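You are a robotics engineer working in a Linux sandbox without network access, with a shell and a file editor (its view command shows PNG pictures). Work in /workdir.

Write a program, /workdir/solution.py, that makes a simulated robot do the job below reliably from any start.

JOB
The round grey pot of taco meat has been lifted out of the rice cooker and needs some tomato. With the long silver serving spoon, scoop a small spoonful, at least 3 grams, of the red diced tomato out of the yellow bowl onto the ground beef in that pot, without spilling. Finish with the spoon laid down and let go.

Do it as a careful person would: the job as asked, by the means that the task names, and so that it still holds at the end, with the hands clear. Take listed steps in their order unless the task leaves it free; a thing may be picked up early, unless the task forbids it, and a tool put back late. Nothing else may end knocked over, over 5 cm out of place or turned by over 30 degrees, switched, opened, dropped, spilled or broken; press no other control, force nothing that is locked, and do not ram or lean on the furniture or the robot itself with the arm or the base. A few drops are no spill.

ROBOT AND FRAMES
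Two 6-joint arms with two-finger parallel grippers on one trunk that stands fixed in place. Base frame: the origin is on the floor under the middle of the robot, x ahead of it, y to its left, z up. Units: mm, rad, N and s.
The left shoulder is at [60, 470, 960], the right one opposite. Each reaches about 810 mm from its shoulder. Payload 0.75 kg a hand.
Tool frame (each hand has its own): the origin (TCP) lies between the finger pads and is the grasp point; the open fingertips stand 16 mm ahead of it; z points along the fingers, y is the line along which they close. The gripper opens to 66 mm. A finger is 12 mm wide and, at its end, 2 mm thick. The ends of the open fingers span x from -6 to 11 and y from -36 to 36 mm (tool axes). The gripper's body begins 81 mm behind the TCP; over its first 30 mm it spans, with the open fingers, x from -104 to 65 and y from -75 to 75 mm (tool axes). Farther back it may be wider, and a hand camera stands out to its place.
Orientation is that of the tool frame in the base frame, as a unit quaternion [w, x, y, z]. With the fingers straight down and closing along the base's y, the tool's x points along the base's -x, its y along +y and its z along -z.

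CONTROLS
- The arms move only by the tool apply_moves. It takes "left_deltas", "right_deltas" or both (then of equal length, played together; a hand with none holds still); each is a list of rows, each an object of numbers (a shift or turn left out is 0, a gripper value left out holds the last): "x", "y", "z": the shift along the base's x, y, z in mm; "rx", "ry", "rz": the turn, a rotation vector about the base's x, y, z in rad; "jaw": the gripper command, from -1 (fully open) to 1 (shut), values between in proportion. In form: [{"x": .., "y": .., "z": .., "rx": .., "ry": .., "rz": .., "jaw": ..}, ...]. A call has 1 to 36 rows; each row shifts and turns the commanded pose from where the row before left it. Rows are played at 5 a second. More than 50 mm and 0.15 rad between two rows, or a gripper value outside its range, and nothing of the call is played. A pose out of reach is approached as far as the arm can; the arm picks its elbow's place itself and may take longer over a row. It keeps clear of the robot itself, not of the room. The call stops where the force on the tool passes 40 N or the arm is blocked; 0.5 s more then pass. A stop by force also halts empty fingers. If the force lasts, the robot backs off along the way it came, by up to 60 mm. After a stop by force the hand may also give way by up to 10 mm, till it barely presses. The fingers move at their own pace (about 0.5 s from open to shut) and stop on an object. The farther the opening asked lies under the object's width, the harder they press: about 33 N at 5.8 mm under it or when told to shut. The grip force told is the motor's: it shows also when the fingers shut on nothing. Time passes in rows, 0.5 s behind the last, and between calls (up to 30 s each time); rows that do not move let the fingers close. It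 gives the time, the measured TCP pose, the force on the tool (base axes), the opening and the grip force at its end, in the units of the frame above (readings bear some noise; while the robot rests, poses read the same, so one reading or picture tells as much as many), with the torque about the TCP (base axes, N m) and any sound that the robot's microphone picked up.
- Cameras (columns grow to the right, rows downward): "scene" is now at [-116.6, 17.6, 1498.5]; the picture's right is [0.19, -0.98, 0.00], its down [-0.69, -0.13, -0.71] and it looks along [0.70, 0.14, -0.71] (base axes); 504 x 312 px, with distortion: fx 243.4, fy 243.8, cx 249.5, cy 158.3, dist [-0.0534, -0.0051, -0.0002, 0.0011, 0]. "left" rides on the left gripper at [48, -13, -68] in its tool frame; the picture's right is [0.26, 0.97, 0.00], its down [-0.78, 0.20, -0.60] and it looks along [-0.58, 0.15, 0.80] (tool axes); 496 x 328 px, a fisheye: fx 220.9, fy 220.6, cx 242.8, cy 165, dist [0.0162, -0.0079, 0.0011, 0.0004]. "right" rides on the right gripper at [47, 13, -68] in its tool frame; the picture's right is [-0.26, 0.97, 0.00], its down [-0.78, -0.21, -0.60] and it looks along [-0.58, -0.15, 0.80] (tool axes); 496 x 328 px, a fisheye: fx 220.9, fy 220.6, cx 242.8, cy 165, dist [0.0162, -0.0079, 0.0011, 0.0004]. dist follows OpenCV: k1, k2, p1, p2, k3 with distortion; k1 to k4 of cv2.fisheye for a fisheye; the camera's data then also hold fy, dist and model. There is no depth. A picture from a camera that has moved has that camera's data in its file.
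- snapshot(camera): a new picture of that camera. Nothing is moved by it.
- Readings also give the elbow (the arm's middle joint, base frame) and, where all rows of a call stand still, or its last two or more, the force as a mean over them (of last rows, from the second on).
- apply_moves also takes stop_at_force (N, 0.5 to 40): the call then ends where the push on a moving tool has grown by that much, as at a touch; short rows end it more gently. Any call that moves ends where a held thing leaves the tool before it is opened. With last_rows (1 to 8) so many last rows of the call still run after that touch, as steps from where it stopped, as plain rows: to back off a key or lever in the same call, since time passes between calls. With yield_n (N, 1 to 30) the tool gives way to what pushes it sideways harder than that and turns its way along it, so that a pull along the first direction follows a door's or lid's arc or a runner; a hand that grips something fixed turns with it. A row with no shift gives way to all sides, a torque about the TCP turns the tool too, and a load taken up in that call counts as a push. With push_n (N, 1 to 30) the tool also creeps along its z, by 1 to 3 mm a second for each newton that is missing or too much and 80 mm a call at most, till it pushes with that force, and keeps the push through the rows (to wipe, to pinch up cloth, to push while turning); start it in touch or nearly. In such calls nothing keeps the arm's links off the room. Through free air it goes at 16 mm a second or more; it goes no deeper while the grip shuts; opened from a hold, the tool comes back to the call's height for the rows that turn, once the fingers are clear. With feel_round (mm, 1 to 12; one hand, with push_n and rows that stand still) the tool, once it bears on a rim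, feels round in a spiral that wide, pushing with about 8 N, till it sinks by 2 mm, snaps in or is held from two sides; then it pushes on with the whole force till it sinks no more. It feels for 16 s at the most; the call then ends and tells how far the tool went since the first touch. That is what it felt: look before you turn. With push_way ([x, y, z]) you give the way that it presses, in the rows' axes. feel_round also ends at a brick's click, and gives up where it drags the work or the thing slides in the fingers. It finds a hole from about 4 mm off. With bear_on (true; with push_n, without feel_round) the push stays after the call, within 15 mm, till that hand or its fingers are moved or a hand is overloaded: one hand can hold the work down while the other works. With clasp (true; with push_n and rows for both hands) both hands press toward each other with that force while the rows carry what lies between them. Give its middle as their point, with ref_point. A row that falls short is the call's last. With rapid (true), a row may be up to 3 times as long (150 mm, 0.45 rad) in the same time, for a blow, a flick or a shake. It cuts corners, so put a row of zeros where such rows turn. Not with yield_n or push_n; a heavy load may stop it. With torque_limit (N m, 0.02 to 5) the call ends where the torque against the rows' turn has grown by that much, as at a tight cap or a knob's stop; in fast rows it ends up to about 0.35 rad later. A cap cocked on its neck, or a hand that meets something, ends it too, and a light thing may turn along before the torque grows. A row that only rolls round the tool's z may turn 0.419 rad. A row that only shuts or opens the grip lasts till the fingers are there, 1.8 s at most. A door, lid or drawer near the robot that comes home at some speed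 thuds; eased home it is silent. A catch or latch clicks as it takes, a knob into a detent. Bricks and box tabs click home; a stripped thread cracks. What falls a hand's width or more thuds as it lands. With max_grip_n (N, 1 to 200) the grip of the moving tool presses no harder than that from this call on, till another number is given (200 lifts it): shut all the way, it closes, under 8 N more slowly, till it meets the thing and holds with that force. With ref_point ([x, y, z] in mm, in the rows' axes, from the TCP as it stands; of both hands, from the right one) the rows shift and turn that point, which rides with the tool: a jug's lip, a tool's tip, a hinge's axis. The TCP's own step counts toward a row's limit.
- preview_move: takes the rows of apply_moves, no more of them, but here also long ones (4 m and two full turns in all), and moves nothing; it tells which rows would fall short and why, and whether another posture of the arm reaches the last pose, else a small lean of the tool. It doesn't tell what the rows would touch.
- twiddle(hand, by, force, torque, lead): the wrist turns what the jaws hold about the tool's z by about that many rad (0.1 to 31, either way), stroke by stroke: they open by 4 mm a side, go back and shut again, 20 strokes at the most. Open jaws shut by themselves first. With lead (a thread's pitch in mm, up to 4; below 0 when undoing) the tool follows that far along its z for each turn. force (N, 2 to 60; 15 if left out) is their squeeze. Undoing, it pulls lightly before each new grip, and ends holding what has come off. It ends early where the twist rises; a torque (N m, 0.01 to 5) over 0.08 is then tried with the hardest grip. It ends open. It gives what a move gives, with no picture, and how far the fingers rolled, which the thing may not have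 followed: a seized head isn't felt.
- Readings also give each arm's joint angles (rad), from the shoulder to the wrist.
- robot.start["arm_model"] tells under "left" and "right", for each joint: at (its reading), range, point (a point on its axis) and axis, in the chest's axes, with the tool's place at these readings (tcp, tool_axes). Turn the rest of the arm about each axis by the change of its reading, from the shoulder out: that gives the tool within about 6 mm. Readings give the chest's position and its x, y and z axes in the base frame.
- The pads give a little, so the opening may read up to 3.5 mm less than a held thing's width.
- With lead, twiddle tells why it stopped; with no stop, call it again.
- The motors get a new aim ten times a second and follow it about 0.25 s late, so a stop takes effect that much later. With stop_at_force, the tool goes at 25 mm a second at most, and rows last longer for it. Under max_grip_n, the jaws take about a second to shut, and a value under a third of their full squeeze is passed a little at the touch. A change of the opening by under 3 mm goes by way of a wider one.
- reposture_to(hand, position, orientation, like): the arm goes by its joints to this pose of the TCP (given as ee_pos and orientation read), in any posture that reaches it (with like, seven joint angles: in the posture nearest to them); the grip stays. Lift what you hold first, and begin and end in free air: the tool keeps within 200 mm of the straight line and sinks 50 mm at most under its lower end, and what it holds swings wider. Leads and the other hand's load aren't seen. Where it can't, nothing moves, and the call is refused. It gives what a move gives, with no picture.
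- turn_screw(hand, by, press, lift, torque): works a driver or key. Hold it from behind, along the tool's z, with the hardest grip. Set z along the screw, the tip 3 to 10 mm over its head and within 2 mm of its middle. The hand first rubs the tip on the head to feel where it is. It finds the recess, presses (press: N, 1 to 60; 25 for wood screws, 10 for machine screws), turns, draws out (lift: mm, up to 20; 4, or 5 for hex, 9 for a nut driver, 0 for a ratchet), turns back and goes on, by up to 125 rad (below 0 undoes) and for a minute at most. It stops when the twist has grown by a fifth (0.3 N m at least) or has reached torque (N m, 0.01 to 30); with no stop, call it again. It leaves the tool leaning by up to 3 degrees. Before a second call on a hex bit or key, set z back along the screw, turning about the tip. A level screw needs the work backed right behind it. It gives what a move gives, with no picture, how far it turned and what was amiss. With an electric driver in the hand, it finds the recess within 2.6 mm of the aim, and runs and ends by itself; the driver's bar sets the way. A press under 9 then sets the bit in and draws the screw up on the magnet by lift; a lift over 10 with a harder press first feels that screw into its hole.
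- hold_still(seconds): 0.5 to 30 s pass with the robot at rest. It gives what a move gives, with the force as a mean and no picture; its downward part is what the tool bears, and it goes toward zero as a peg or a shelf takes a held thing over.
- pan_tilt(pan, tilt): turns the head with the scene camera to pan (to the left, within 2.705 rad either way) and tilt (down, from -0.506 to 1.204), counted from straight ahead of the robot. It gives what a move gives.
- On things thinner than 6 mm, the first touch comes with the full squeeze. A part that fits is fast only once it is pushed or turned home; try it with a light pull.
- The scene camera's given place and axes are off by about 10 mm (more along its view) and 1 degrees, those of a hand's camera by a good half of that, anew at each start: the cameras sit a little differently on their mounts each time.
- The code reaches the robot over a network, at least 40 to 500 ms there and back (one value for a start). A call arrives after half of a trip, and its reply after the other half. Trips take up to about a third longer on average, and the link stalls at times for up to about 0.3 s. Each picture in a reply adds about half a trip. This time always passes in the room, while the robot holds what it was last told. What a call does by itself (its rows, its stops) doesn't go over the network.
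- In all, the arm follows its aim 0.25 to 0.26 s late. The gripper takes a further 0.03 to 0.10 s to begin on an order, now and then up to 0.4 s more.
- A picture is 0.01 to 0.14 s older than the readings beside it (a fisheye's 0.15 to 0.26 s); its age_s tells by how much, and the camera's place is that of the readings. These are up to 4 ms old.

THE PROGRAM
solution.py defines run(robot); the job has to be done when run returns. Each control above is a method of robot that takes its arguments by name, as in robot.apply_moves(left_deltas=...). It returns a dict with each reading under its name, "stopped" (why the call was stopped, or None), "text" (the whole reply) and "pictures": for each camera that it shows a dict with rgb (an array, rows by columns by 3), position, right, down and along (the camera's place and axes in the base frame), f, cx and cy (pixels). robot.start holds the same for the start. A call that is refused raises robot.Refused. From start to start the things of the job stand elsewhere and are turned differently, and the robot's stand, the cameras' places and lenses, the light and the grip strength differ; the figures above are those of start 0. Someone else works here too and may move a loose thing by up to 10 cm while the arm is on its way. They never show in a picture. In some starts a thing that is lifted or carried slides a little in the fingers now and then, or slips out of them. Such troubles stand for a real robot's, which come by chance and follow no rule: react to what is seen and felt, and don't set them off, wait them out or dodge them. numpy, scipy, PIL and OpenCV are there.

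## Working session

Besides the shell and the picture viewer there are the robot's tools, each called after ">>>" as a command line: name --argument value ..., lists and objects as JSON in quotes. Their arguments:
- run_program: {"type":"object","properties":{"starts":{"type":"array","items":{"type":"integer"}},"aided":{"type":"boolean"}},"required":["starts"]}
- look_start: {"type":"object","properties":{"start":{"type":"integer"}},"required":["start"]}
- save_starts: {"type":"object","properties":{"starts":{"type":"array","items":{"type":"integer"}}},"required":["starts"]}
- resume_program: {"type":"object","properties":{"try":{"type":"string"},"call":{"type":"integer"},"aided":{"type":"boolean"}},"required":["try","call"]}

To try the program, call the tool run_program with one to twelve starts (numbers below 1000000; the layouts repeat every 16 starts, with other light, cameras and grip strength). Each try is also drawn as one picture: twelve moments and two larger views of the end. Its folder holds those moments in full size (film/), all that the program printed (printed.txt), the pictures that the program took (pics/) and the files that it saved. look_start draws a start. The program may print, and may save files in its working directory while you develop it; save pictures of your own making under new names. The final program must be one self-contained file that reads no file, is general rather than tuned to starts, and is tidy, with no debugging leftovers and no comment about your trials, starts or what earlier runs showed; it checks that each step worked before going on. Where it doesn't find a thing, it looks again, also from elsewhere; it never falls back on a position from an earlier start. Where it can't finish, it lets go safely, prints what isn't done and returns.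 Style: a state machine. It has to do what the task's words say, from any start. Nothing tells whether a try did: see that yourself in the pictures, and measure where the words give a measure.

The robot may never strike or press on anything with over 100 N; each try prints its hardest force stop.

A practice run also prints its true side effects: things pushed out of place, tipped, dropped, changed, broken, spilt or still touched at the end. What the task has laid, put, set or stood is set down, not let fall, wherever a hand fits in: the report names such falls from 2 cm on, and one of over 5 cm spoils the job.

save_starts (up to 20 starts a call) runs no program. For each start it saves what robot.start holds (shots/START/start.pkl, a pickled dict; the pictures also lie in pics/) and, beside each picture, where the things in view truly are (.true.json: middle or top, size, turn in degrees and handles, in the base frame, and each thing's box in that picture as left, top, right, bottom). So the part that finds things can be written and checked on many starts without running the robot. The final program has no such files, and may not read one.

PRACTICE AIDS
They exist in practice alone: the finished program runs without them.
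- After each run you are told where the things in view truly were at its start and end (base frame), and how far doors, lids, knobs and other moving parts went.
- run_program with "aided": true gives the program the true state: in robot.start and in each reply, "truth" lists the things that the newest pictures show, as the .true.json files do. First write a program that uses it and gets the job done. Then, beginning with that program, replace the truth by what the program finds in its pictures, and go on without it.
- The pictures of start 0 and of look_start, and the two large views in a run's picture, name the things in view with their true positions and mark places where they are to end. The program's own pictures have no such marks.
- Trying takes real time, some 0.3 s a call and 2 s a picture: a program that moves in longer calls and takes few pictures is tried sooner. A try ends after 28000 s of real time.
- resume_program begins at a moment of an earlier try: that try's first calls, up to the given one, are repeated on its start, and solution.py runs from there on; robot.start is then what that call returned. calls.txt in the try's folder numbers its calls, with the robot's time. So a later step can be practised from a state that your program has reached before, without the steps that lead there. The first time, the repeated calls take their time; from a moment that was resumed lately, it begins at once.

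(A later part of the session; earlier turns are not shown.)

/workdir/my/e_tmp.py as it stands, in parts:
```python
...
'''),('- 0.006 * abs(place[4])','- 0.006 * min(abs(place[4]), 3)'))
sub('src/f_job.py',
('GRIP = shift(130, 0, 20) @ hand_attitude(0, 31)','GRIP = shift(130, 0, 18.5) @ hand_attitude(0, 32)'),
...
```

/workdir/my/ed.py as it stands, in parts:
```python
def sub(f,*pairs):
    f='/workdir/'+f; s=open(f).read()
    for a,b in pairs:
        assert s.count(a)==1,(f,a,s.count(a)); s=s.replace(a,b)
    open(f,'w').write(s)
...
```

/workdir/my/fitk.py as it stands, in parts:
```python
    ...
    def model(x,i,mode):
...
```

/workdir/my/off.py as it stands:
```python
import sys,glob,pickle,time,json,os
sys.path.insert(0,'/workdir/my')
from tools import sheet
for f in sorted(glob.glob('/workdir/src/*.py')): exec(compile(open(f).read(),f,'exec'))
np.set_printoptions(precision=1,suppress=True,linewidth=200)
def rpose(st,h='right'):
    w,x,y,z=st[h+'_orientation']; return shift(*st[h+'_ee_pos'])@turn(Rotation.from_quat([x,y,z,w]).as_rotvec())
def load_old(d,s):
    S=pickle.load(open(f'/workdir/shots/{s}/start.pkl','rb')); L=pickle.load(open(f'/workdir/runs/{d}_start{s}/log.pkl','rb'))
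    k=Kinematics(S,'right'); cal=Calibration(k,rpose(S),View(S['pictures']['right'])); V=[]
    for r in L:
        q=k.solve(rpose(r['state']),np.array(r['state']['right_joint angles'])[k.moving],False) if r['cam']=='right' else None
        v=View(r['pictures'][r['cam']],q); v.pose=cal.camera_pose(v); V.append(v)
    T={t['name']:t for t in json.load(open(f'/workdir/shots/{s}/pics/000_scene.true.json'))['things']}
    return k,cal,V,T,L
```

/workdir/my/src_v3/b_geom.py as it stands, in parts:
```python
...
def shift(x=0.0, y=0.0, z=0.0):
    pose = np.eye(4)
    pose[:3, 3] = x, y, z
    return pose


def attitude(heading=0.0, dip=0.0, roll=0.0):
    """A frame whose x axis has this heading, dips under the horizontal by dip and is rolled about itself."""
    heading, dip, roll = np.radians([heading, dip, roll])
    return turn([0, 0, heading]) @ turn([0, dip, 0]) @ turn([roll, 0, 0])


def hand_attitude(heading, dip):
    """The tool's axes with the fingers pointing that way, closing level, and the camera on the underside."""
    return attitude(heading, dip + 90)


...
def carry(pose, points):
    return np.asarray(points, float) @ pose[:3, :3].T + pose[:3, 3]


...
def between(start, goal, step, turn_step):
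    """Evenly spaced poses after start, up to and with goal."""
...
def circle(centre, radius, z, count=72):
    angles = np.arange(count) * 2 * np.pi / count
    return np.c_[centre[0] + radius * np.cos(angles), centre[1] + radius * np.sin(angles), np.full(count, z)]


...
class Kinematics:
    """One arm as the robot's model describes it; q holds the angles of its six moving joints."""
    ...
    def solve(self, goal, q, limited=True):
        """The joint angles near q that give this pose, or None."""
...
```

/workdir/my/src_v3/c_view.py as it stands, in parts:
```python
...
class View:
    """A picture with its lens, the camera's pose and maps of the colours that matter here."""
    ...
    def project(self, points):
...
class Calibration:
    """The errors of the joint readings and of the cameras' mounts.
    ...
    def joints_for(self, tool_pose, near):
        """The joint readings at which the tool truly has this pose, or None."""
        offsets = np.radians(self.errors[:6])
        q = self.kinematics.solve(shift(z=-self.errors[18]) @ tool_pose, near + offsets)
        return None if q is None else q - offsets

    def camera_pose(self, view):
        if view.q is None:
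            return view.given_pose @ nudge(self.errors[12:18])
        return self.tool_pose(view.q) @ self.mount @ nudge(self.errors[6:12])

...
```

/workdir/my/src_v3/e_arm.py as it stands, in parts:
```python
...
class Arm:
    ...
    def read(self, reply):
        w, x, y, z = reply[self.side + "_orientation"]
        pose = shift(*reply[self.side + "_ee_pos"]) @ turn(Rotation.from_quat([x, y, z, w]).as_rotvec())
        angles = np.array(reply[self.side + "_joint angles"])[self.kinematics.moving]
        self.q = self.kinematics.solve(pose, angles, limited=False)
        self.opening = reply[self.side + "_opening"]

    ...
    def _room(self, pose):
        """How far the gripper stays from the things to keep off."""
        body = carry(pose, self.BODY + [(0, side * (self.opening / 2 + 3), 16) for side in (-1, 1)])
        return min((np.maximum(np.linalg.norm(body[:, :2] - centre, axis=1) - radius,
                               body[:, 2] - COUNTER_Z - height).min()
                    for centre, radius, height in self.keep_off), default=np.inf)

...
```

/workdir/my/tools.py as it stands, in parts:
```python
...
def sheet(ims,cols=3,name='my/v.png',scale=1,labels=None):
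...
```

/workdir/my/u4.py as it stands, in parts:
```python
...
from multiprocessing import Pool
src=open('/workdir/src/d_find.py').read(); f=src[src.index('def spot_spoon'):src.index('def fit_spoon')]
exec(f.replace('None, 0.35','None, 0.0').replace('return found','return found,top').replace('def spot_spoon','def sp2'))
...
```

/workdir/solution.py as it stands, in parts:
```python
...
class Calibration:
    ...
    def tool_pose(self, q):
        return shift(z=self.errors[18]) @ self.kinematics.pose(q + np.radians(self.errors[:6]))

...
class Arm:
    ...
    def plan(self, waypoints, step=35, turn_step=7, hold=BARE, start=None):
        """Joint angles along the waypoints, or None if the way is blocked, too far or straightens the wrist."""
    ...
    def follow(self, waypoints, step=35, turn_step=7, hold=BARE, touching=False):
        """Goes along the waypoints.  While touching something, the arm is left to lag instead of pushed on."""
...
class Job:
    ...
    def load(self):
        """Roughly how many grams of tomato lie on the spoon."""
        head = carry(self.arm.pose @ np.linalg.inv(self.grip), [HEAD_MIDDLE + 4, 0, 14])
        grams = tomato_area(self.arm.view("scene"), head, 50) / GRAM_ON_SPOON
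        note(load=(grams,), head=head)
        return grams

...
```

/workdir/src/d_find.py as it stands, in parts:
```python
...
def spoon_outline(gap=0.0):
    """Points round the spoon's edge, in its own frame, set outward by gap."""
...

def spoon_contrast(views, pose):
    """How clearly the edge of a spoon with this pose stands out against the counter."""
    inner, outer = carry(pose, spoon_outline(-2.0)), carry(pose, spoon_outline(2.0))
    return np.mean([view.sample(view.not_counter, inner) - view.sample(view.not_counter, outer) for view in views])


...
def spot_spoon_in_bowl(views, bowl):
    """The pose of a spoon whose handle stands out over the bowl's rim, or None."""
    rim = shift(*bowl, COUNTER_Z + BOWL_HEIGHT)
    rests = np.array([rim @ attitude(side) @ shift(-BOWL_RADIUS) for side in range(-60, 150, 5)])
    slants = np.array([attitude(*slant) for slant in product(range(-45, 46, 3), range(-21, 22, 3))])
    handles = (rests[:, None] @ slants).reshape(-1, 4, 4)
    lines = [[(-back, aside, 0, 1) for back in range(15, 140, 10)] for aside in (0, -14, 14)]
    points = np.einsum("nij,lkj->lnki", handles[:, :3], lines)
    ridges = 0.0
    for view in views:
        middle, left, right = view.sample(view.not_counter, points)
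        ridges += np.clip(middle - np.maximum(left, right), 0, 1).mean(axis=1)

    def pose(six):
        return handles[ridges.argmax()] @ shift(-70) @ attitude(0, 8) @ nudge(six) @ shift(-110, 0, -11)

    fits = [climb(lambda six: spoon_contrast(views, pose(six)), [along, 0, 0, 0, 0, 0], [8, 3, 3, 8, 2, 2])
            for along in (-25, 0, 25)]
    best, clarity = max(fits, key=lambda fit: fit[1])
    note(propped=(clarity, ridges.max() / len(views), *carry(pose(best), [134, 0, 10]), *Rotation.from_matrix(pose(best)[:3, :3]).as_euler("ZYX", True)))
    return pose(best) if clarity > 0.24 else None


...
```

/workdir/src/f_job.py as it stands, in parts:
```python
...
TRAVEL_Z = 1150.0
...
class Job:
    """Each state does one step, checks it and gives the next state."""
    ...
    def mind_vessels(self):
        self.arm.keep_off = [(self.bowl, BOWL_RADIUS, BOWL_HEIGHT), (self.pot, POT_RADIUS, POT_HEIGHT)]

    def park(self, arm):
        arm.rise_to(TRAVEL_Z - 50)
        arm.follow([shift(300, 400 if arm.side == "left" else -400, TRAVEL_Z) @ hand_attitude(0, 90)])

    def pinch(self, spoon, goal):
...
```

>>> run_program --starts '[256,257,258,260,261,262]' --aided true

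```text
start 256: the program ran to its end; ended at 447 s after 232 calls; force stops 0; side effects: none; picture: runs/038_start256/film.png
truly, at the start (base frame, mm): serving spoon middle [440.0, -143.0, 910.0], turned 0.0 degrees; tomato bowl middle [620.0, -180.0, 926.0], turned -90.0 degrees; inner pot middle [596.0, 17.0, 962.0], turned 12.0 degrees
truly, at the end (base frame, mm): serving spoon middle [436.0, -108.0, 910.0], turned 0.0 degrees; tomato bowl middle [615.0, -178.0, 926.0], turned -92.0 degrees; inner pot middle [596.0, 17.0, 962.0], turned 12.0 degrees; small bowl middle [670.0, 445.0, 920.0], turned -90.0 degrees
truly, parts that move: linen drawer slides from 0 (shut) to 340 (open) mm: 0 at the start, 0 to 0 on the way, 0 at the end; packet drawer slides from 0 (shut) to 340 (open) mm: 0 at the start, 0 to 0 on the way, 0 at the end; lid release button slides from 0 (shut) to 4 (open) mm: -0 at the start, -0 to -0 on the way, -0 at the end; rice cooker lid turns from 0 (shut) to 91 (open) degrees: 91 at the start, 91 to 91 on the way, 91 at the end; cook button slides from 0 (shut) to 2 (open) mm: -0 at the start, -0 to -0 on the way, -0 at the end; warm button slides from 0 (shut) to 2 (open) mm: -0 at the start, -0 to -0 on the way, -0 at the end; black air fryer heat dial turns from 0 (shut) to 240 (open) degrees: 0 at the start, 0 to 0 on the way, 0 at the end
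survey 0.50 0.44 -3.0 1.5 1.8 0.00 | confirm -1.00 -0.49 0.42 | confirm -17.8 -0.34 0.34 | grasp -1.8 0.40 -0.58 | 
DROP half
approach_bowl: the spoon has slipped out of the fingers
TRUE [([556.0, -253.0, 947.0], 55.0), ([619.0, -182.0, 926.0], -91.0)] [ 621.2 -180.5] | propped 0.37 0.74 557 -257 948 53.2 5.8 -18.0 | grasp -1.4 -0.14 -0.14 | retrieve: the spoon is not held by the edges of its handle
down 1.5 1.6 4.5 | survey 0.48 0.44 -3.0 0.00 -1.2 0.00 | confirm -2.7 0.89 0.46 | confirm 7.7 -0.40 0.38 | grasp -0.24 -1.4 -1.2 | 
DROP stroke
approach_bowl: the spoon has slipped out of the fingers
TRUE [([592.0, -273.0, 960.0], 78.0), ([617.0, -179.0, 926.0], -91.0)] [ 617. -184.] | propped 0.42 0.74 594 -278 958 74.4 21.0 -21.4 | grasp 0.03 -0.88 -1.4 | load 7.5 | bowl -2.2 3.8 | lay_down: the spoon has slipped out of the fingers
TRUE [([421.0, -80.0, 909.0], -2.0), ([617.0, -179.0, 926.0], -91.0)] [ 614.8 -180.2] | propped 0.10 0.14 548 -135 933 -25.2 -7.9 40.8 | survey 0.58 0.41 -2.8 -0.25 17.0 -1.0 | confirm -3.3 -0.43 0.45 | confirm -10.0 0.36 0.38 | grasp 1.2 -1.1 0.03 | load 5.9 | load 0.00 | down -0.70 1.4 2.2 | served 6.1 6.0 | Done: 6.1 g of tomato or more is on the beef, and the spoon lies on the counter.

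start 257: the program ran to its end; ended at 356 s after 227 calls; force stops 0; side effects: none; picture: runs/038_start257/film.png
truly, at the start (base frame, mm): serving spoon middle [340.0, -143.0, 910.0], turned 0.0 degrees; tomato bowl middle [520.0, -180.0, 926.0], turned -90.0 degrees; inner pot middle [501.0, 8.0, 962.0], turned -89.0 degrees; lid release button middle [685.0, 30.0, 1028.0], slid to -0.0 (shut 0.0, open 4.0); linen drawer middle [446.0, -16.0, 742.0], slid to 0.0 (shut 0.0, open 340.0)
truly, at the end (base frame, mm): serving spoon middle [329.0, -119.0, 909.0], turned 1.0 degrees; tomato bowl middle [510.0, -167.0, 926.0], turned -95.0 degrees; inner pot middle [501.0, 8.0, 962.0], turned -89.0 degrees; black air fryer plug middle [540.0, -638.0, 1062.0], turned -180.0 degrees; small bowl middle [570.0, 445.0, 920.0], turned -90.0 degrees; cooking spoon middle [655.0, -365.0, 915.0], turned 68.0 degrees; taco shell middle [602.0, 573.0, 932.0], turned 4.0 degrees; packet drawer middle [446.0, -439.0, 742.0], slid to 0.0 (shut 0.0, open 340.0); utensil drawer middle [446.0, 406.0, 742.0], slid to 0.0 (shut 0.0, open 340.0)
truly, parts that move: lid release button slides from 0 (shut) to 4 (open) mm: -0 at the start, -0 to -0 on the way, -0 at the end; linen drawer slides from 0 (shut) to 340 (open) mm: 0 at the start, 0 to 0 on the way, 0 at the end; utensil drawer slides from 0 (shut) to 340 (open) mm: 0 at the start, 0 to 0 on the way, 0 at the end; packet drawer slides from 0 (shut) to 340 (open) mm: 0 at the start, 0 to 0 on the way, 0 at the end; cook button slides from 0 (shut) to 2 (open) mm: -0 at the start, -0 to -0 on the way, -0 at the end; warm button slides from 0 (shut) to 2 (open) mm: -0 at the start, -0 to -0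 on the way, -0 at the end; rice cooker lid turns from 0 (shut) to 91 (open) degrees: 91 at the start, 91 to 91 on the way, 91 at the end; black air fryer heat dial turns from 0 (shut) to 240 (open) degrees: 0 at the start, 0 to 0 on the way, 0 at the end
survey 0.51 0.46 -1.2 0.50 2.2 0.00 | confirm -2.0 0.53 0.44 | confirm -6.5 0.10 0.32 | grasp 0.49 -0.00 0.11 | 
DROP half
approach_bowl: the spoon has slipped out of the fingers
TRUE [([470.0, -262.0, 950.0], 56.0), ([520.0, -179.0, 926.0], -89.0)] [ 519.5 -174.5] | propped 0.42 0.88 470 -259 950 53.5 8.8 -14.4 | grasp 0.56 1.3 -1.3 | load 0.00 | down -0.24 0.17 0.89 | survey 0.40 0.45 -1.5 0.50 -9.2 0.25 | confirm -1.9 1.5 0.40 | confirm 4.0 0.26 0.32 | grasp -0.95 -0.32 -0.09 | 
DROP stroke
approach_bowl: the spoon has slipped out of the fingers
TRUE [([501.0, -271.0, 960.0], 87.0), ([515.0, -173.0, 926.0], -91.0)] [ 518.5 -174.2] | propped 0.42 0.76 502 -282 963 83.1 20.0 -24.0 | grasp -1.3 0.19 -0.85 | retrieve: the spoon is not held by the edges of its handle
down 0.24 -1.4 0.98 | survey 0.40 0.51 -1.8 0.75 11.5 0.38 | confirm 0.59 0.43 0.49 | confirm 0.00 0.49 0.36 | grasp -1.1 0.78 -0.03 | load 7.9 | load 0.00 | down 0.08 -0.26 -0.22 | served 4.4 7.1 | Done: 7.1 g of tomato or more is on the beef, and the spoon lies on the counter.

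start 258: the program ran to its end; ended at 160 s after 114 calls; force stops 0; side effects: none; picture: runs/038_start258/film.png
truly, at the start (base frame, mm): serving spoon middle [390.0, -143.0, 910.0], turned 0.0 degrees; tomato bowl middle [570.0, -180.0, 926.0], turned -90.0 degrees; inner pot middle [545.0, 43.0, 962.0], turned 5.0 degrees
truly, at the end (base frame, mm): serving spoon middle [482.0, -233.0, 938.0], turned 27.0 degrees; tomato bowl middle [570.0, -180.0, 926.0], turned -90.0 degrees; inner pot middle [545.0, 43.0, 962.0], turned 5.0 degrees; cooking spoon middle [705.0, -365.0, 915.0], turned 68.0 degrees; lid release button middle [735.0, 30.0, 1028.0], slid to -0.0 (shut 0.0, open 4.0); small bowl middle [620.0, 445.0, 920.0], turned -90.0 degrees; black air fryer plug middle [590.0, -638.0, 1062.0], turned -180.0 degrees; packet drawer middle [496.0, -439.0, 742.0], slid to 0.0 (shut 0.0, open 340.0); rice cooker middle [830.0, -36.0, 982.0], turned -124.0 degrees; linen drawer middle [496.0, -16.0, 742.0], slid to 0.0 (shut 0.0, open 340.0); utensil drawer middle [496.0, 406.0, 742.0], slid to 0.0 (shut 0.0, open 340.0); taco shell middle [652.0, 573.0, 932.0], turned 4.0 degrees
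truly, parts that move: linen drawer slides from 0 (shut) to 340 (open) mm: 0 at the start, 0 to 0 on the way, 0 at the end; packet drawer slides from 0 (shut) to 340 (open) mm: 0 at the start, 0 to 0 on the way, 0 at the end; lid release button slides from 0 (shut) to 4 (open) mm: -0 at the start, -0 to -0 on the way, -0 at the end; rice cooker lid turns from 0 (shut) to 91 (open) degrees: 91 at the start, 91 to 91 on the way, 91 at the end; cook button slides from 0 (shut) to 2 (open) mm: -0 at the start, -0 to -0 on the way, -0 at the end; warm button slides from 0 (shut) to 2 (open) mm: -0 at the start, -0 to -0 on the way, -0 at the end; utensil drawer slides from 0 (shut) to 340 (open) mm: 0 at the start, 0 to 0 on the way, 0 at the end
survey 0.59 0.43 -2.2 1.0 0.75 -0.38 | confirm -0.99 1.0 0.42 | confirm 2.5 -0.81 0.33 | grasp -0.24 0.76 -0.62 | 
DROP swing
approach_bowl: the spoon has slipped out of the fingers
TRUE [([481.0, -233.0, 947.0], 28.0), ([570.0, -180.0, 926.0], -90.0)] [ 569.  -168.5] | propped 0.20 0.66 469 -230 940 29.0 2.7 -4.0 | survey 0.49 0.06 -2.2 -0.75 -16.2 0.00 | survey: spoon or bowl is not where it was first seen
clear_view: the right arm has no way there
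clear_view: the right arm has no way there
clear_view: the right arm has no way there
clear_view: the right arm has no way there
Not done: a spoonful of tomato is not seen on the beef.
Not done: the spoon is not seen laid down on the counter.

start 260: the program ran to its end; ended at 339 s after 228 calls; force stops 0; side effects: none; picture: runs/038_start260/film.png
truly, at the start (base frame, mm): serving spoon middle [440.0, -193.0, 910.0], turned 0.0 degrees; tomato bowl middle [620.0, -230.0, 926.0], turned -90.0 degrees; inner pot middle [612.0, 31.0, 962.0], turned 178.0 degrees; small bowl middle [670.0, 395.0, 920.0], turned -90.0 degrees; taco shell middle [702.0, 523.0, 932.0], turned 4.0 degrees; taco shell middle [702.0, 595.0, 932.0], turned 1.0 degrees; taco platter middle [702.0, 595.0, 907.0], turned -89.0 degrees; taco shell middle [702.0, 667.0, 932.0], turned -2.0 degrees; utensil drawer middle [546.0, 356.0, 742.0], slid to 0.0 (shut 0.0, open 340.0)
truly, at the end (base frame, mm): serving spoon middle [442.0, -165.0, 910.0], turned 0.0 degrees; tomato bowl middle [620.0, -230.0, 926.0], turned -90.0 degrees; inner pot middle [612.0, 31.0, 962.0], turned 178.0 degrees; small bowl middle [670.0, 395.0, 920.0], turned -90.0 degrees
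truly, parts that move: utensil drawer slides from 0 (shut) to 340 (open) mm: 0 at the start, 0 to 0 on the way, 0 at the end; linen drawer slides from 0 (shut) to 340 (open) mm: 0 at the start, 0 to 0 on the way, 0 at the end; packet drawer slides from 0 (shut) to 340 (open) mm: 0 at the start, 0 to 0 on the way, 0 at the end; cook button slides from 0 (shut) to 2 (open) mm: -0 at the start, -0 to -0 on the way, -0 at the end; lid release button slides from 0 (shut) to 4 (open) mm: -0 at the start, -0 to -0 on the way, -0 at the end; rice cooker lid turns from 0 (shut) to 91 (open) degrees: 91 at the start, 91 to 91 on the way, 91 at the end; warm button slides from 0 (shut) to 2 (open) mm: -0 at the start, -0 to -0 on the way, -0 at the end; black air fryer heat dial turns from 0 (shut) to 240 (open) degrees: 0 at the start, 0 to 0 on the way, 0 at the end
survey 0.56 0.42 -1.8 -0.75 1.5 0.00 | confirm -3.7 0.91 0.38 | confirm -8.7 0.20 0.29 | grasp -0.09 -0.34 -0.37 | 
DROP swing
approach_bowl: the spoon has slipped out of the fingers
TRUE [([525.0, -265.0, 949.0], 20.0), ([620.0, -230.0, 926.0], -90.0)] [ 618.5 -233. ] | propped 0.30 0.74 521 -270 948 18.8 7.6 -9.7 | grasp -0.29 -0.42 -1.5 | load 0.00 | down -1.1 2.3 2.9 | survey 0.42 0.44 -1.2 -1.2 1.0 0.00 | confirm -1.2 1.3 0.40 | confirm -20.0 0.62 0.33 | grasp -1.00 0.87 0.14 | 
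DROP dip
approach_bowl: the spoon has slipped out of the fingers
TRUE [([621.0, -326.0, 951.0], 91.0), ([620.0, -230.0, 926.0], -89.0)] [ 617.8 -232.5] | propped 0.33 0.56 623 -332 949 88.1 10.5 -18.0 | grasp -0.61 0.34 -1.4 | load 0.00 | down 0.27 0.92 3.1 | survey 0.44 0.40 -1.0 -0.75 -13.5 0.00 | confirm -2.4 0.47 0.37 | confirm 4.5 -0.88 0.31 | grasp -0.56 -1.2 -0.36 | load 7.1 | load 0.00 | down 1.7 -0.40 3.8 | served 1.3 3.6 | Done: 3.6 g of tomato or more is on the beef, and the spoon lies on the counter.

start 261: the program ran to its end; ended at 346 s after 205 calls; force stops 0; side effects: none; picture: runs/038_start261/film.png
truly, at the start (base frame, mm): serving spoon middle [440.0, -143.0, 910.0], turned 0.0 degrees; tomato bowl middle [620.0, -180.0, 926.0], turned -90.0 degrees; inner pot middle [612.0, 15.0, 962.0], turned 178.0 degrees
truly, at the end (base frame, mm): serving spoon middle [436.0, -115.0, 910.0], turned 0.0 degrees; tomato bowl middle [619.0, -179.0, 926.0], turned -90.0 degrees; inner pot middle [612.0, 15.0, 962.0], turned 178.0 degrees; small bowl middle [670.0, 445.0, 920.0], turned -90.0 degrees
truly, parts that move: packet drawer slides from 0 (shut) to 340 (open) mm: 0 at the start, 0 to 0 on the way, 0 at the end; linen drawer slides from 0 (shut) to 340 (open) mm: 0 at the start, 0 to 0 on the way, 0 at the end; lid release button slides from 0 (shut) to 4 (open) mm: -0 at the start, -0 to -0 on the way, -0 at the end; cook button slides from 0 (shut) to 2 (open) mm: -0 at the start, -0 to -0 on the way, -0 at the end; warm button slides from 0 (shut) to 2 (open) mm: -0 at the start, -0 to -0 on the way, -0 at the end; black air fryer heat dial turns from 0 (shut) to 240 (open) degrees: 0 at the start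, 0 to 0 on the way, 0 at the end; rice cooker lid turns from 0 (shut) to 91 (open) degrees: 91 at the start, 91 to 91 on the way, 91 at the end
survey 0.59 0.48 -1.8 0.25 1.8 0.00 | confirm -0.74 1.6 0.41 | confirm -18.5 0.66 0.35 | grasp -0.36 0.59 -1.6 | 
DROP hover
approach_bowl: the spoon has slipped out of the fingers
TRUE [([614.0, -277.0, 949.0], 83.0), ([620.0, -180.0, 926.0], -89.0)] [ 619.5 -182.8] | propped 0.38 0.63 613 -294 950 78.0 8.4 -25.8 | grasp 1.2 1.2 -0.83 | retrieve: the spoon is not held by the edges of its handle
down -1.1 0.85 3.9 | survey 0.55 0.46 -2.5 -0.25 6.8 0.25 | confirm 0.73 1.3 0.43 | confirm 2.8 -0.50 0.40 | grasp -0.05 1.1 1.1 | 
DROP early
approach_bowl: the spoon has slipped out of the fingers
TRUE [([471.0, -133.0, 911.0], 19.0), ([620.0, -180.0, 926.0], -90.0)] [ 615.8 -182. ] | propped 0.09 0.19 509 -135 931 -5.2 -21.5 2.1 | survey 0.56 0.47 -1.8 -0.50 2.2 0.50 | confirm -2.8 1.1 0.41 | confirm -6.5 0.74 0.35 | grasp -0.63 -0.46 -0.49 | load 5.3 | load 0.00 | down 0.92 -0.33 3.6 | served 3.5 4.8 | Done: 4.8 g of tomato or more is on the beef, and the spoon lies on the counter.

start 262: the program ran to its end; ended at 384 s after 260 calls; force stops 0; side effects: serving spoon was dropped, not set down; picture: runs/038_start262/film.png
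truly, at the start (base frame, mm): serving spoon middle [390.0, -193.0, 910.0], turned 0.0 degrees; tomato bowl middle [570.0, -230.0, 926.0], turned -90.0 degrees; inner pot middle [550.0, -30.0, 962.0], turned 172.0 degrees; small bowl middle [620.0, 395.0, 920.0], turned -90.0 degrees; taco shell middle [652.0, 523.0, 932.0], turned 4.0 degrees; taco shell middle [652.0, 595.0, 932.0], turned 1.0 degrees
truly, at the end (base frame, mm): serving spoon middle [377.0, -166.0, 910.0], turned 3.0 degrees; tomato bowl middle [570.0, -231.0, 926.0], turned -91.0 degrees; inner pot middle [550.0, -30.0, 962.0], turned 172.0 degrees; small bowl middle [620.0, 395.0, 920.0], turned -90.0 degrees; taco shell middle [652.0, 523.0, 932.0], turned 4.0 degrees; utensil drawer middle [496.0, 356.0, 742.0], slid to 0.0 (shut 0.0, open 340.0)
truly, parts that move: utensil drawer slides from 0 (shut) to 340 (open) mm: 0 at the start, 0 to 0 on the way, 0 at the end; linen drawer slides from 0 (shut) to 340 (open) mm: 0 at the start, 0 to 0 on the way, 0 at the end; packet drawer slides from 0 (shut) to 340 (open) mm: 0 at the start, 0 to 0 on the way, 0 at the end; lid release button slides from 0 (shut) to 4 (open) mm: -0 at the start, -0 to -0 on the way, -0 at the end; cook button slides from 0 (shut) to 2 (open) mm: -0 at the start, -0 to -0 on the way, -0 at the end; warm button slides from 0 (shut) to 2 (open) mm: -0 at the start, -0 to -0 on the way, -0 at the end; black air fryer heat dial turns from 0 (shut) to 240 (open) degrees: 0 at the start, 0 to 0 on the way, 0 at the end; rice cooker lid turns from 0 (shut) to 91 (open) degrees: 91 at the start, 91 to 91 on the way, 91 at the end
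survey 0.47 0.46 -1.5 0.75 1.5 -0.12 | confirm -3.0 1.1 0.41 | confirm -0.01 -0.25 0.31 | grasp -0.64 1.6 0.28 | 
DROP hover
approach_bowl: the spoon has slipped out of the fingers
TRUE [([564.0, -326.0, 948.0], 85.0), ([570.0, -230.0, 926.0], -90.0)] [ 565.5 -223.5] | propped 0.40 0.67 561 -336 949 81.5 6.4 -25.8 | grasp -1.2 -0.13 -0.03 | retrieve: the spoon is not held by the edges of its handle
down 1.5 -0.92 1.9 | survey 0.47 0.48 -1.0 0.50 9.8 0.00 | confirm 0.12 0.72 0.41 | confirm 5.9 -0.46 0.37 | grasp -0.67 1.4 1.00 | lift: the right arm stopped: stopped in row 18 (right hand): the held thing left the tool; the commanded pose is now the measured one
TRUE [([383.0, -200.0, 910.0], 11.0), ([570.0, -231.0, 926.0], -91.0)] [ 566.5 -226.2] | propped 0.13 0.32 478 -194 933 1.9 -5.1 -4.0 | survey 0.48 0.43 -1.8 0.00 11.2 0.00 | confirm -1.9 -0.36 0.43 | confirm 7.6 -1.5 0.34 | grasp 0.23 -1.9 -0.39 | 
DROP early
approach_bowl: the spoon has slipped out of the fingers
TRUE [([376.0, -218.0, 909.0], 2.0), ([570.0, -231.0, 926.0], -91.0)] [ 565.8 -225.2] | propped 0.19 0.35 424 -214 920 0.45 -3.3 -1.7 | survey 0.44 0.39 -2.2 0.00 7.0 -0.38 | confirm -2.0 0.48 0.43 | confirm 5.4 -0.66 0.35 | grasp -0.09 -1.5 -0.07 | load 8.4 | load 0.00 | down 0.27 0.32 2.7 | served 4.3 4.7 | Done: 4.7 g of tomato or more is on the beef, and the spoon lies on the counter.
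```

```bash
cd /workdir/my; cat > t54.py <<'EOF'
import pickle,sys,numpy as np
for d in sys.argv[1:]:
    log=pickle.load(open(f'/workdir/runs/{d}/log.pkl','rb')); c=0; print('\n'+d); last=None
    for n,kw,r in log[1:]:
        if n=='note':
            k=next(iter(kw))
            if k in('propped','grasp','down'): print(k.upper(),end=' ')
            continue
        c+=1
        if 'right_opening' in r and n!='snapshot':
            o=r['right_opening']
            if last is None or abs(o-last)>0.25: print(f"{c}:{o:.1f}@{r['right_ee_pos'][2]-900:.0f}",end=' '); last=o
            if 'thud' in r['text']: print(f'THUD{c}',end=' ')
EOF
python t54.py 038_start256 038_start257 038_start260 038_start261 038_start262; cp ../solution.py dev_tmp.py; printf 'def run(robot):\n    pass\n' > ../solution.py
```

```text
038_start256
1:66.0@229 25:30.1@89 GRASP 35:8.7@12 37:8.4@218 40:20.5@198 42:0.0@231 45:30.1@232 PROPPED GRASP 63:1.6@59 DOWN 72:29.4@16 107:29.8@14 108:29.1@14 GRASP 109:9.0@14 112:8.7@160 115:19.8@77 117:0.0@107 120:30.1@108 PROPPED GRASP 141:6.8@70 147:6.5@168 149:0.0@70 151:30.1@68 PROPPED GRASP 195:8.7@18 218:8.4@74 DOWN 222:30.4@20 
038_start257
1:66.0@230 28:30.0@87 GRASP 38:8.3@22 43:20.4@185 THUD43 45:0.0@219 48:30.0@220 PROPPED GRASP 66:7.8@53 73:7.5@22 DOWN 74:29.5@21 GRASP 112:8.8@25 119:19.9@67 121:0.0@99 124:30.0@99 PROPPED GRASP 144:1.6@63 DOWN 152:29.6@22 GRASP 190:9.2@22 DOWN 217:30.2@22 
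038_start260
1:65.9@230 28:30.1@90 GRASP 39:8.6@12 42:19.5@217 44:0.0@248 47:30.1@248 PROPPED GRASP 66:8.0@54 DOWN 74:30.1@14 GRASP 112:7.5@12 117:19.5@152 119:0.0@184 122:30.1@184 PROPPED GRASP 142:7.2@64 DOWN 151:30.2@12 GRASP 189:8.6@15 DOWN 218:29.6@18 
038_start261
1:65.9@255 28:30.0@92 38:29.6@11 GRASP 39:7.4@11 40:7.8@143 43:19.6@172 45:0.0@202 48:30.0@201 PROPPED GRASP 67:1.5@65 68:1.9@64 72:1.5@30 73:1.9@22 DOWN 75:29.6@12 GRASP 110:9.2@15 115:20.0@156 THUD115 117:0.0@185 120:30.0@186 PROPPED GRASP 166:8.5@18 DOWN 195:30.3@16 
038_start262
1:66.0@253 28:30.0@92 GRASP 38:8.6@18 42:19.5@160 THUD42 44:0.0@191 47:30.0@192 PROPPED GRASP 66:1.8@51 DOWN 74:29.8@20 GRASP 112:8.8@20 113:0.0@136 115:30.0@134 PROPPED GRASP 165:8.7@18 170:20.5@164 172:0.0@195 175:30.0@196 PROPPED GRASP 224:8.5@18 243:8.2@185 245:7.8@219 246:7.2@86 DOWN 250:30.1@24 
```

>>> resume_program --try "038_start262" --call 160 --aided true

```text
start 262: the program ran to its end; ended at 219 s after 0 calls; force stops 0; side effects: none; picture: runs/039_start262/film.png
truly, at the start (base frame, mm): serving spoon middle [390.0, -193.0, 910.0], turned 0.0 degrees; tomato bowl middle [570.0, -230.0, 926.0], turned -90.0 degrees; inner pot middle [550.0, -30.0, 962.0], turned 172.0 degrees; small bowl middle [620.0, 395.0, 920.0], turned -90.0 degrees; taco shell middle [652.0, 523.0, 932.0], turned 4.0 degrees; taco shell middle [652.0, 595.0, 932.0], turned 1.0 degrees
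truly, at the end (base frame, mm): serving spoon middle [383.0, -200.0, 910.0], turned 11.0 degrees; tomato bowl middle [570.0, -231.0, 926.0], turned -91.0 degrees; inner pot middle [550.0, -30.0, 962.0], turned 172.0 degrees; linen drawer middle [496.0, -66.0, 742.0], slid to 0.0 (shut 0.0, open 340.0); packet drawer middle [496.0, -489.0, 742.0], slid to 0.0 (shut 0.0, open 340.0); cooking spoon middle [705.0, -415.0, 915.0], turned 68.0 degrees; small bowl middle [620.0, 395.0, 920.0], turned -90.0 degrees; lid release button middle [735.0, -20.0, 1028.0], slid to -0.0 (shut 0.0, open 4.0); taco shell middle [652.0, 523.0, 932.0], turned 4.0 degrees
truly, parts that move: utensil drawer slides from 0 (shut) to 340 (open) mm: 0 at the start, 0 to 0 on the way, 0 at the end; linen drawer slides from 0 (shut) to 340 (open) mm: 0 at the start, 0 to 0 on the way, 0 at the end; packet drawer slides from 0 (shut) to 340 (open) mm: 0 at the start, 0 to 0 on the way, 0 at the end; lid release button slides from 0 (shut) to 4 (open) mm: -0 at the start, -0 to -0 on the way, -0 at the end; black air fryer heat dial turns from 0 (shut) to 240 (open) degrees: 0 at the start, 0 to 0 on the way, 0 at the end; rice cooker lid turns from 0 (shut) to 91 (open) degrees: 91 at the start, 91 to 91 on the way, 91 at the end
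```

```bash
cd /workdir/my && cat > t55.py <<'EOF'
from off import *
import off
def retrieves(path):
    log=pickle.load(open(path,'rb')); S=log[0][2]
    k=Kinematics(S,'right')
    def Q(r): return k.solve(rpose(r),np.array(r['right_joint angles'])[k.moving],False)
    cal=Calibration(k,k.pose(Q(S)),View(S['pictures']['right']))
    last=S; pend=[]
    for n,kw,r in log[1:]:
        if n in('apply_moves','hold_still'): last=r
        if n=='snapshot': pend.append((kw['camera'],r['pictures'][kw['camera']],last,r))
        if n=='note':
            if 'survey' in kw: cal.errors=kw['errors']; b=kw['b']
            if 'propped' in kw:
                i=max(i for i,p in enumerate(pend) if p[0]=='scene')
                V=[View(p,None if c=='scene' else Q(l)) for c,p,l,_ in pend[i:]]
                for v in V: v.pose=cal.camera_pose(v)
                yield V,b,{t['name']:t for t in pend[i][3].get('truth',[])},kw['propped']
            pend=[]
def draw(v,pose,sc=2):
    im=cv2.resize(np.clip(v.rgb,0,255).astype(np.uint8),None,fx=sc,fy=sc,interpolation=cv2.INTER_CUBIC)
    for u in v.project(carry(pose,spoon_outline()[::2])): cv2.circle(im,tuple(np.round((u+.5)*sc-.5).astype(int).tolist()),1,(0,0,255),-1)
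    return im
def P(p): return shift(*p[2:5])@attitude(*p[5:8])@shift(-134,0,-10)
if __name__=='__main__':
    ims=[];lab=[]
    for d,i in(('038_start258',0),('038_start261',0),('038_start256',0)):
        V,b,T,p=list(retrieves(f'/workdir/runs/{d}/log.pkl'))[i]; print(T['serving spoon'])
        for v in V[1:]: ims.append(draw(v,P(p))[:380,220:780]); lab.append(d)
    sheet(ims,3,labels=lab)
EOF
python t55.py
```

```text
{'name': 'serving spoon', 'centre': [482.0, -233.0, 944.0], 'size': [268.0, 57.0, 21.0], 'yaw': 28.0, 'tilt': 0, 'foot_top_z': [933.0, 955.0], 'handles': [[449.0, -250.0, 943.0]]}
{'name': 'serving spoon', 'centre': [614.0, -277.0, 949.0], 'size': [268.0, 57.0, 21.0], 'yaw': 83.0, 'tilt': 6, 'foot_top_z': [923.0, 974.0], 'handles': [[609.0, -314.0, 952.0]]}
{'name': 'serving spoon', 'centre': [556.0, -253.0, 947.0], 'size': [268.0, 57.0, 21.0], 'yaw': 55.0, 'tilt': 5, 'foot_top_z': [926.0, 969.0], 'handles': [[535.0, -284.0, 950.0]]}
```

View /workdir/my/v.png

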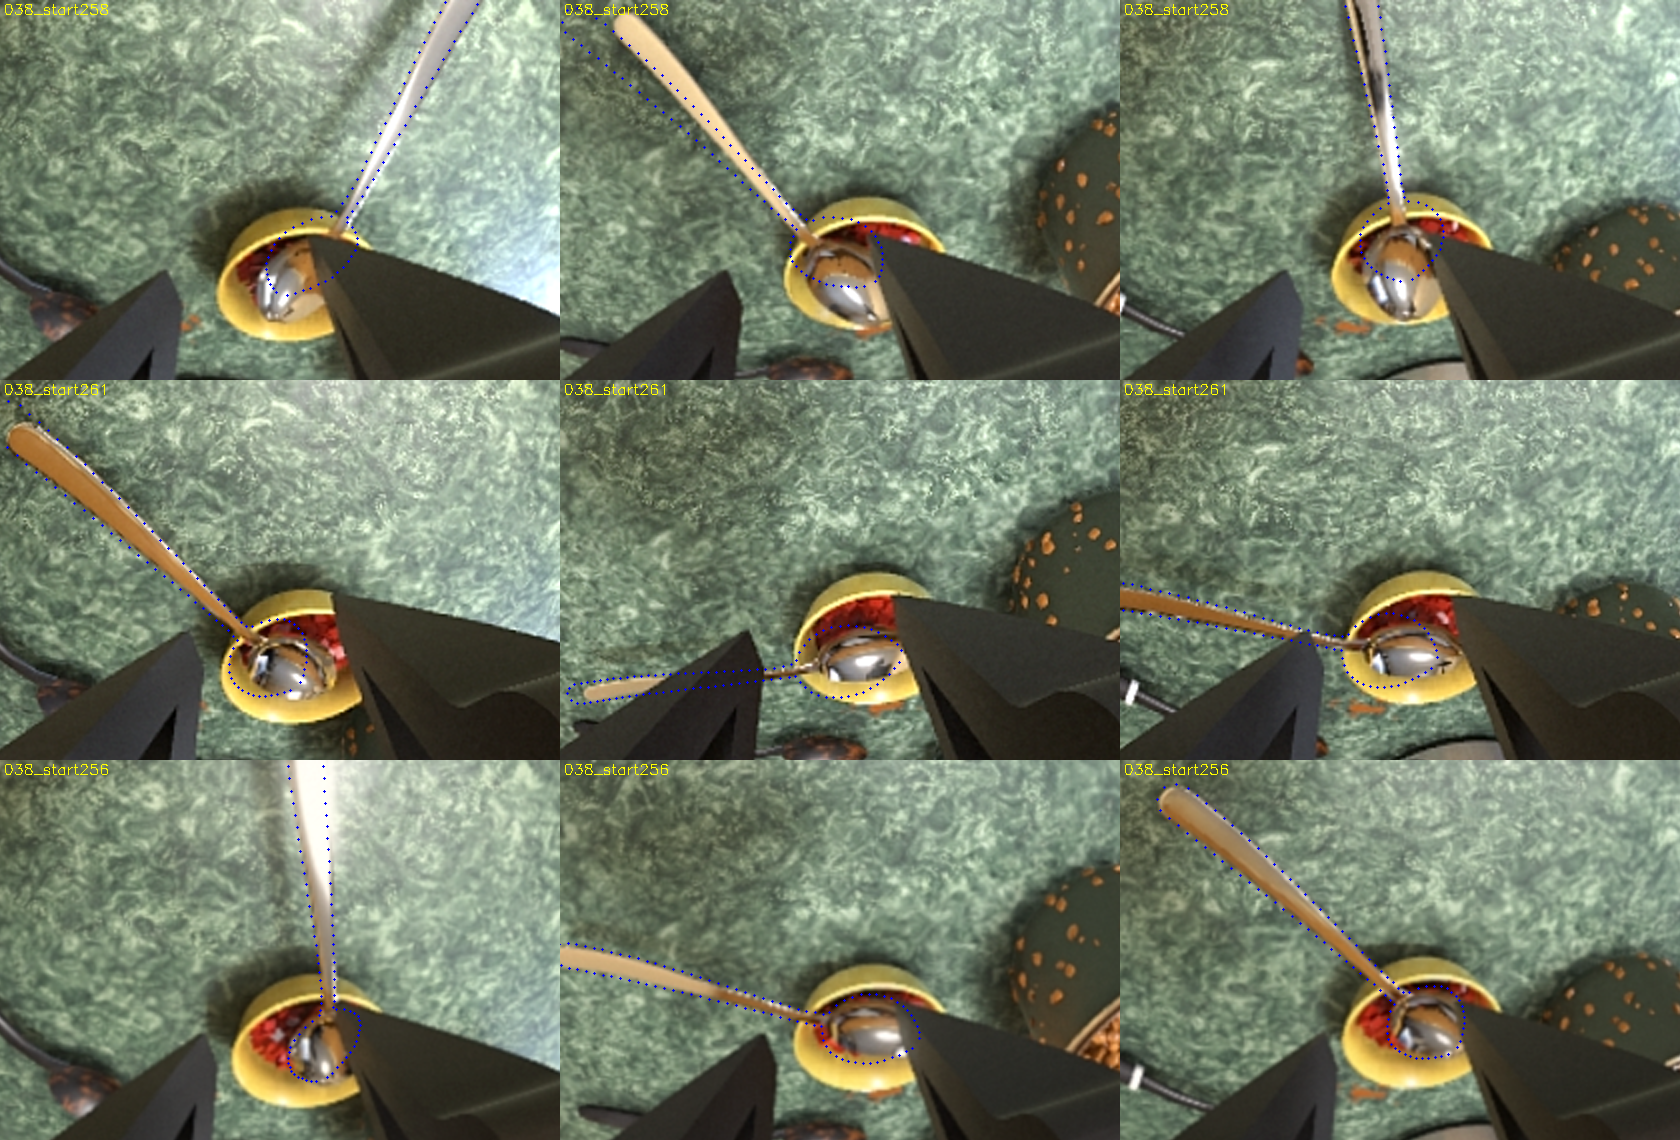

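>>> resume_program --try "038_start262" --call 220 --aided true

```text
start 262: the program ran to its end; ended at 296 s after 0 calls; force stops 0; side effects: serving spoon tipped; serving spoon was dropped, not set down; picture: runs/040_start262/film.png
truly, at the start (base frame, mm): serving spoon middle [390.0, -193.0, 910.0], turned 0.0 degrees; tomato bowl middle [570.0, -230.0, 926.0], turned -90.0 degrees; inner pot middle [550.0, -30.0, 962.0], turned 172.0 degrees; small bowl middle [620.0, 395.0, 920.0], turned -90.0 degrees; taco shell middle [652.0, 523.0, 932.0], turned 4.0 degrees; taco shell middle [652.0, 595.0, 932.0], turned 1.0 degrees
truly, at the end (base frame, mm): serving spoon middle [362.0, -293.0, 910.0], turned 34.0 degrees; tomato bowl middle [570.0, -231.0, 926.0], turned -91.0 degrees; inner pot middle [550.0, -30.0, 962.0], turned 172.0 degrees; linen drawer middle [496.0, -66.0, 742.0], slid to 0.0 (shut 0.0, open 340.0); packet drawer middle [496.0, -489.0, 742.0], slid to 0.0 (shut 0.0, open 340.0); small bowl middle [620.0, 395.0, 920.0], turned -90.0 degrees; cooking spoon middle [705.0, -415.0, 915.0], turned 68.0 degrees; taco shell middle [652.0, 523.0, 932.0], turned 4.0 degrees; lid release button middle [735.0, -20.0, 1028.0], slid to -0.0 (shut 0.0, open 4.0); utensil drawer middle [496.0, 356.0, 742.0], slid to 0.0 (shut 0.0, open 340.0)
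truly, parts that move: linen drawer slides from 0 (shut) to 340 (open) mm: 0 at the start, 0 to 0 on the way, 0 at the end; packet drawer slides from 0 (shut) to 340 (open) mm: 0 at the start, 0 to 0 on the way, 0 at the end; lid release button slides from 0 (shut) to 4 (open) mm: -0 at the start, -0 to -0 on the way, -0 at the end; utensil drawer slides from 0 (shut) to 340 (open) mm: 0 at the start, 0 to 0 on the way, 0 at the end
```

```bash
cd /workdir/my && cat > t56.py <<'EOF'
from off import *
log=pickle.load(open('/workdir/runs/038_start258/log.pkl','rb'))
class R: pass
r=R(); r.start=log[0][2]; j=Job(r); a=j.arm
for n,kw,rep in log[1:]:
    if n=='note' and 'survey' in kw: a.model.errors=kw['errors']; j.bowl=kw['b']; j.pot=kw['p']; j.mind_vessels(); print('spoon',kw['s'])
    if n=='apply_moves' and 'right_deltas' in kw: a.read(rep); P=[*globals().get('P',[]),(a.pose[:3,3],np.round(a.q,2).tolist())]
for p in P[-9:]: print(*p)
print(a.kinematics.low,a.kinematics.high)
q=a.q
for pose in between(a.pose,shift(300,-400,TRAVEL_Z)@hand_attitude(0,90),35,7):
    q=a.model.joints_for(pose,q); print(q,a._room(pose))
    if q is None: break
EOF
python t56.py
```

```text
spoon [ 442.8 -133.8    1.4    0.8   -0.4]
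spoon [ 493.  -238.    18.2  -16.2    0. ]
[ 433.8 -190.3 1078.7] [0.68, 0.2, 1.28, -0.14, 1.42, 0.23]
[ 492.3 -234.5 1066.4] [0.52, 0.41, 0.99, -0.11, 1.64, -2.89]
[ 495.  -233.1  992.6] [0.51, 0.38, 1.28, -0.09, 1.35, -2.9]
[ 494.  -239.1  989.2] [0.51, 0.38, 1.29, -0.09, 1.34, -2.9]
[ 494.8 -239.  1019.2] [0.51, 0.37, 1.19, -0.08, 1.44, -2.91]
[ 496.5 -237.5 1098.1] [0.51, 0.45, 0.81, -0.08, 1.76, -2.92]
[ 497.1 -237.3 1099. ] [0.51, 0.45, 0.8, -0.08, 1.76, -2.92]
[ 497.3 -237.4 1099.1] [0.51, 0.45, 0.8, -0.08, 1.76, -2.92]
[ 497.6 -237.4 1099.1] [0.51, 0.45, 0.8, -0.08, 1.76, -2.92]
[-3.  -1.7  0.6 -3.  -1.8 -3. ] [3.  1.2 3.  3.  2.1 3. ]
None 135.39825738217405
```

```bash
cd /workdir/my && python - <<'EOF'
from ed import *
sub('src/d_find.py',
('''def spoon_contrast(views, pose):
    """How clearly the edge of a spoon with this pose stands out against the counter."""
    inner, outer = carry(pose, spoon_outline(-2.0)), carry(pose, spoon_outline(2.0))
''','''def spoon_contrast(views, pose, length=np.inf):
    """How clearly the edge of a spoon with this pose, or a length of its handle, stands out against the counter."""
    inner, outer = (carry(pose, spoon_outline(gap)[spoon_outline()[:, 0] < length]) for gap in (-2.0, 2.0))
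'''),
('''spoon_contrast(views, pose(six)), [along, 0, 0, 0, 0, 0], [8, 3, 3, 8, 2, 2])''','''spoon_contrast(views, pose(six), 150), [along, 0, 0, 0, 0, 0], [8, 3, 3, ROLL, 2, 2])'''),
('''    return pose(best) if clarity > 0.24 else None''','''    return pose(best) if ridges.max() / len(views) > 0.45 else None'''))
sub('src/f_job.py',
('''        arm.follow([shift(300, 400 if arm.side == "left" else -400, TRAVEL_Z) @ hand_attitude(0, 90)])
''','''        aside = shift(300, 400 if arm.side == "left" else -400, TRAVEL_Z) @ hand_attitude(0, 90)
        half_unrolled = arm.model.tool_pose(arm.q * [1, 1, 1, 1, 1, 0.5])
        arm.follow([aside] if arm.plan([aside]) else [half_unrolled, aside])
'''))
EOF
cat > t57.py <<'EOF'
from t55 import *
import multiprocessing as mp
def one(p):
    out=[]; off0=None
    for V,b,T,_ in retrieves(p):
        s=T['serving spoon']; 
        if off0 is None: off0=np.r_[b-pickle.load(open(p,'rb'))[0][2]['truth'][1]['centre'][:2],0]
        c=np.array(s['centre']); h=np.array(s['handles'][0])
        line='%s true %s yaw %.0f tilt %d h %d |'%(p.split('/')[3][9:],(c+off0).round(),s['yaw'],s.get('tilt',0),np.diff(s['foot_top_z'])[0])
        for roll in (0,8):
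            off.ROLL=roll; got=[]; off.note=lambda **kw: got.append(kw['propped'])
            spot_spoon_in_bowl(V,b); g=np.array(got[0]); line+=' %.2f %.2f %s %s |'%(g[0],g[1],(g[2:5]-c-off0).round().astype(int),g[5:].round().astype(int))
        out.append(line)
    return out
with mp.Pool(4) as Pl: print('\n'.join(sum(Pl.map(one,sorted(sum([glob.glob('/workdir/runs/%s*/log.pkl'%a) for a in sys.argv[1:]],[]))),[])))
EOF
python t57.py 038
```

```text
256 true [ 557. -254.  947.] yaw 55 tilt 5 h 43 | 0.55 0.74 [ 0 -2  1] [55  8  0] | 0.67 0.74 [ 0 -4  1] [ 53   6 -18] |
256 true [ 593. -274.  960.] yaw 78 tilt 20 h 111 | 0.52 0.74 [  7  16 -10] [74 25  0] | 0.72 0.74 [ 3 -6 -4] [ 73  23 -22] |
256 true [422. -80. 909.] yaw -2 tilt 17 h 40 | 0.15 0.12 [ 83 -27  30] [-23 -15  -1] | 0.17 0.12 [ 78 -25  29] [-19 -15   2] |
257 true [ 470. -256.  950.] yaw 56 tilt 8 h 59 | 0.69 0.88 [ 0 -1  0] [56  9  0] | 0.74 0.88 [ 1 -2  0] [ 54   9 -14] |
257 true [ 500. -266.  960.] yaw 87 tilt 19 h 110 | 0.56 0.76 [ 2 -2 -3] [85 22  1] | 0.70 0.76 [ 3 -2 -2] [ 83  21 -17] |
258 true [ 481. -222.  944.] yaw 28 tilt 0 h 22 | 0.35 0.66 [22 12  0] [30  2  0] | 0.38 0.66 [23 11  3] [ 28   1 -14] |
260 true [ 524. -268.  949.] yaw 20 tilt 6 h 48 | 0.51 0.74 [13  5  0] [21  7  0] | 0.54 0.74 [13  4  0] [ 19   7 -10] |
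260 true [ 620. -329.  951.] yaw 91 tilt 10 h 67 | 0.43 0.56 [ 4 -2 -4] [87 14  0] | 0.55 0.56 [ 4 -3 -2] [ 87  11 -19] |
261 true [ 614. -280.  949.] yaw 83 tilt 6 h 51 | 0.53 0.63 [0 0 0] [80 11  0] | 0.62 0.63 [ 1 -2 -1] [ 80   9 -13] |
261 true [ 470. -136.  911.] yaw 19 tilt 0 h 22 | 0.14 0.19 [53 10 20] [  6 -14  -2] | 0.24 0.19 [66 15 20] [14 -8  9] |
262 true [ 560. -320.  948.] yaw 85 tilt 6 h 49 | 0.54 0.67 [ 2  0 -1] [83 10  0] | 0.67 0.67 [ 3 -1  0] [ 82   8 -18] |
262 true [ 378. -194.  910.] yaw 11 tilt 17 h 37 | 0.35 0.32 [52  3  8] [ 9 -1  0] | 0.36 0.32 [52  4  8] [ 9 -1  1] |
262 true [ 372. -212.  909.] yaw 2 tilt 11 h 35 | 0.33 0.35 [54 -2 11] [ 1 -3  0] | 0.33 0.35 [54 -2 11] [ 1 -3 -1] |
```

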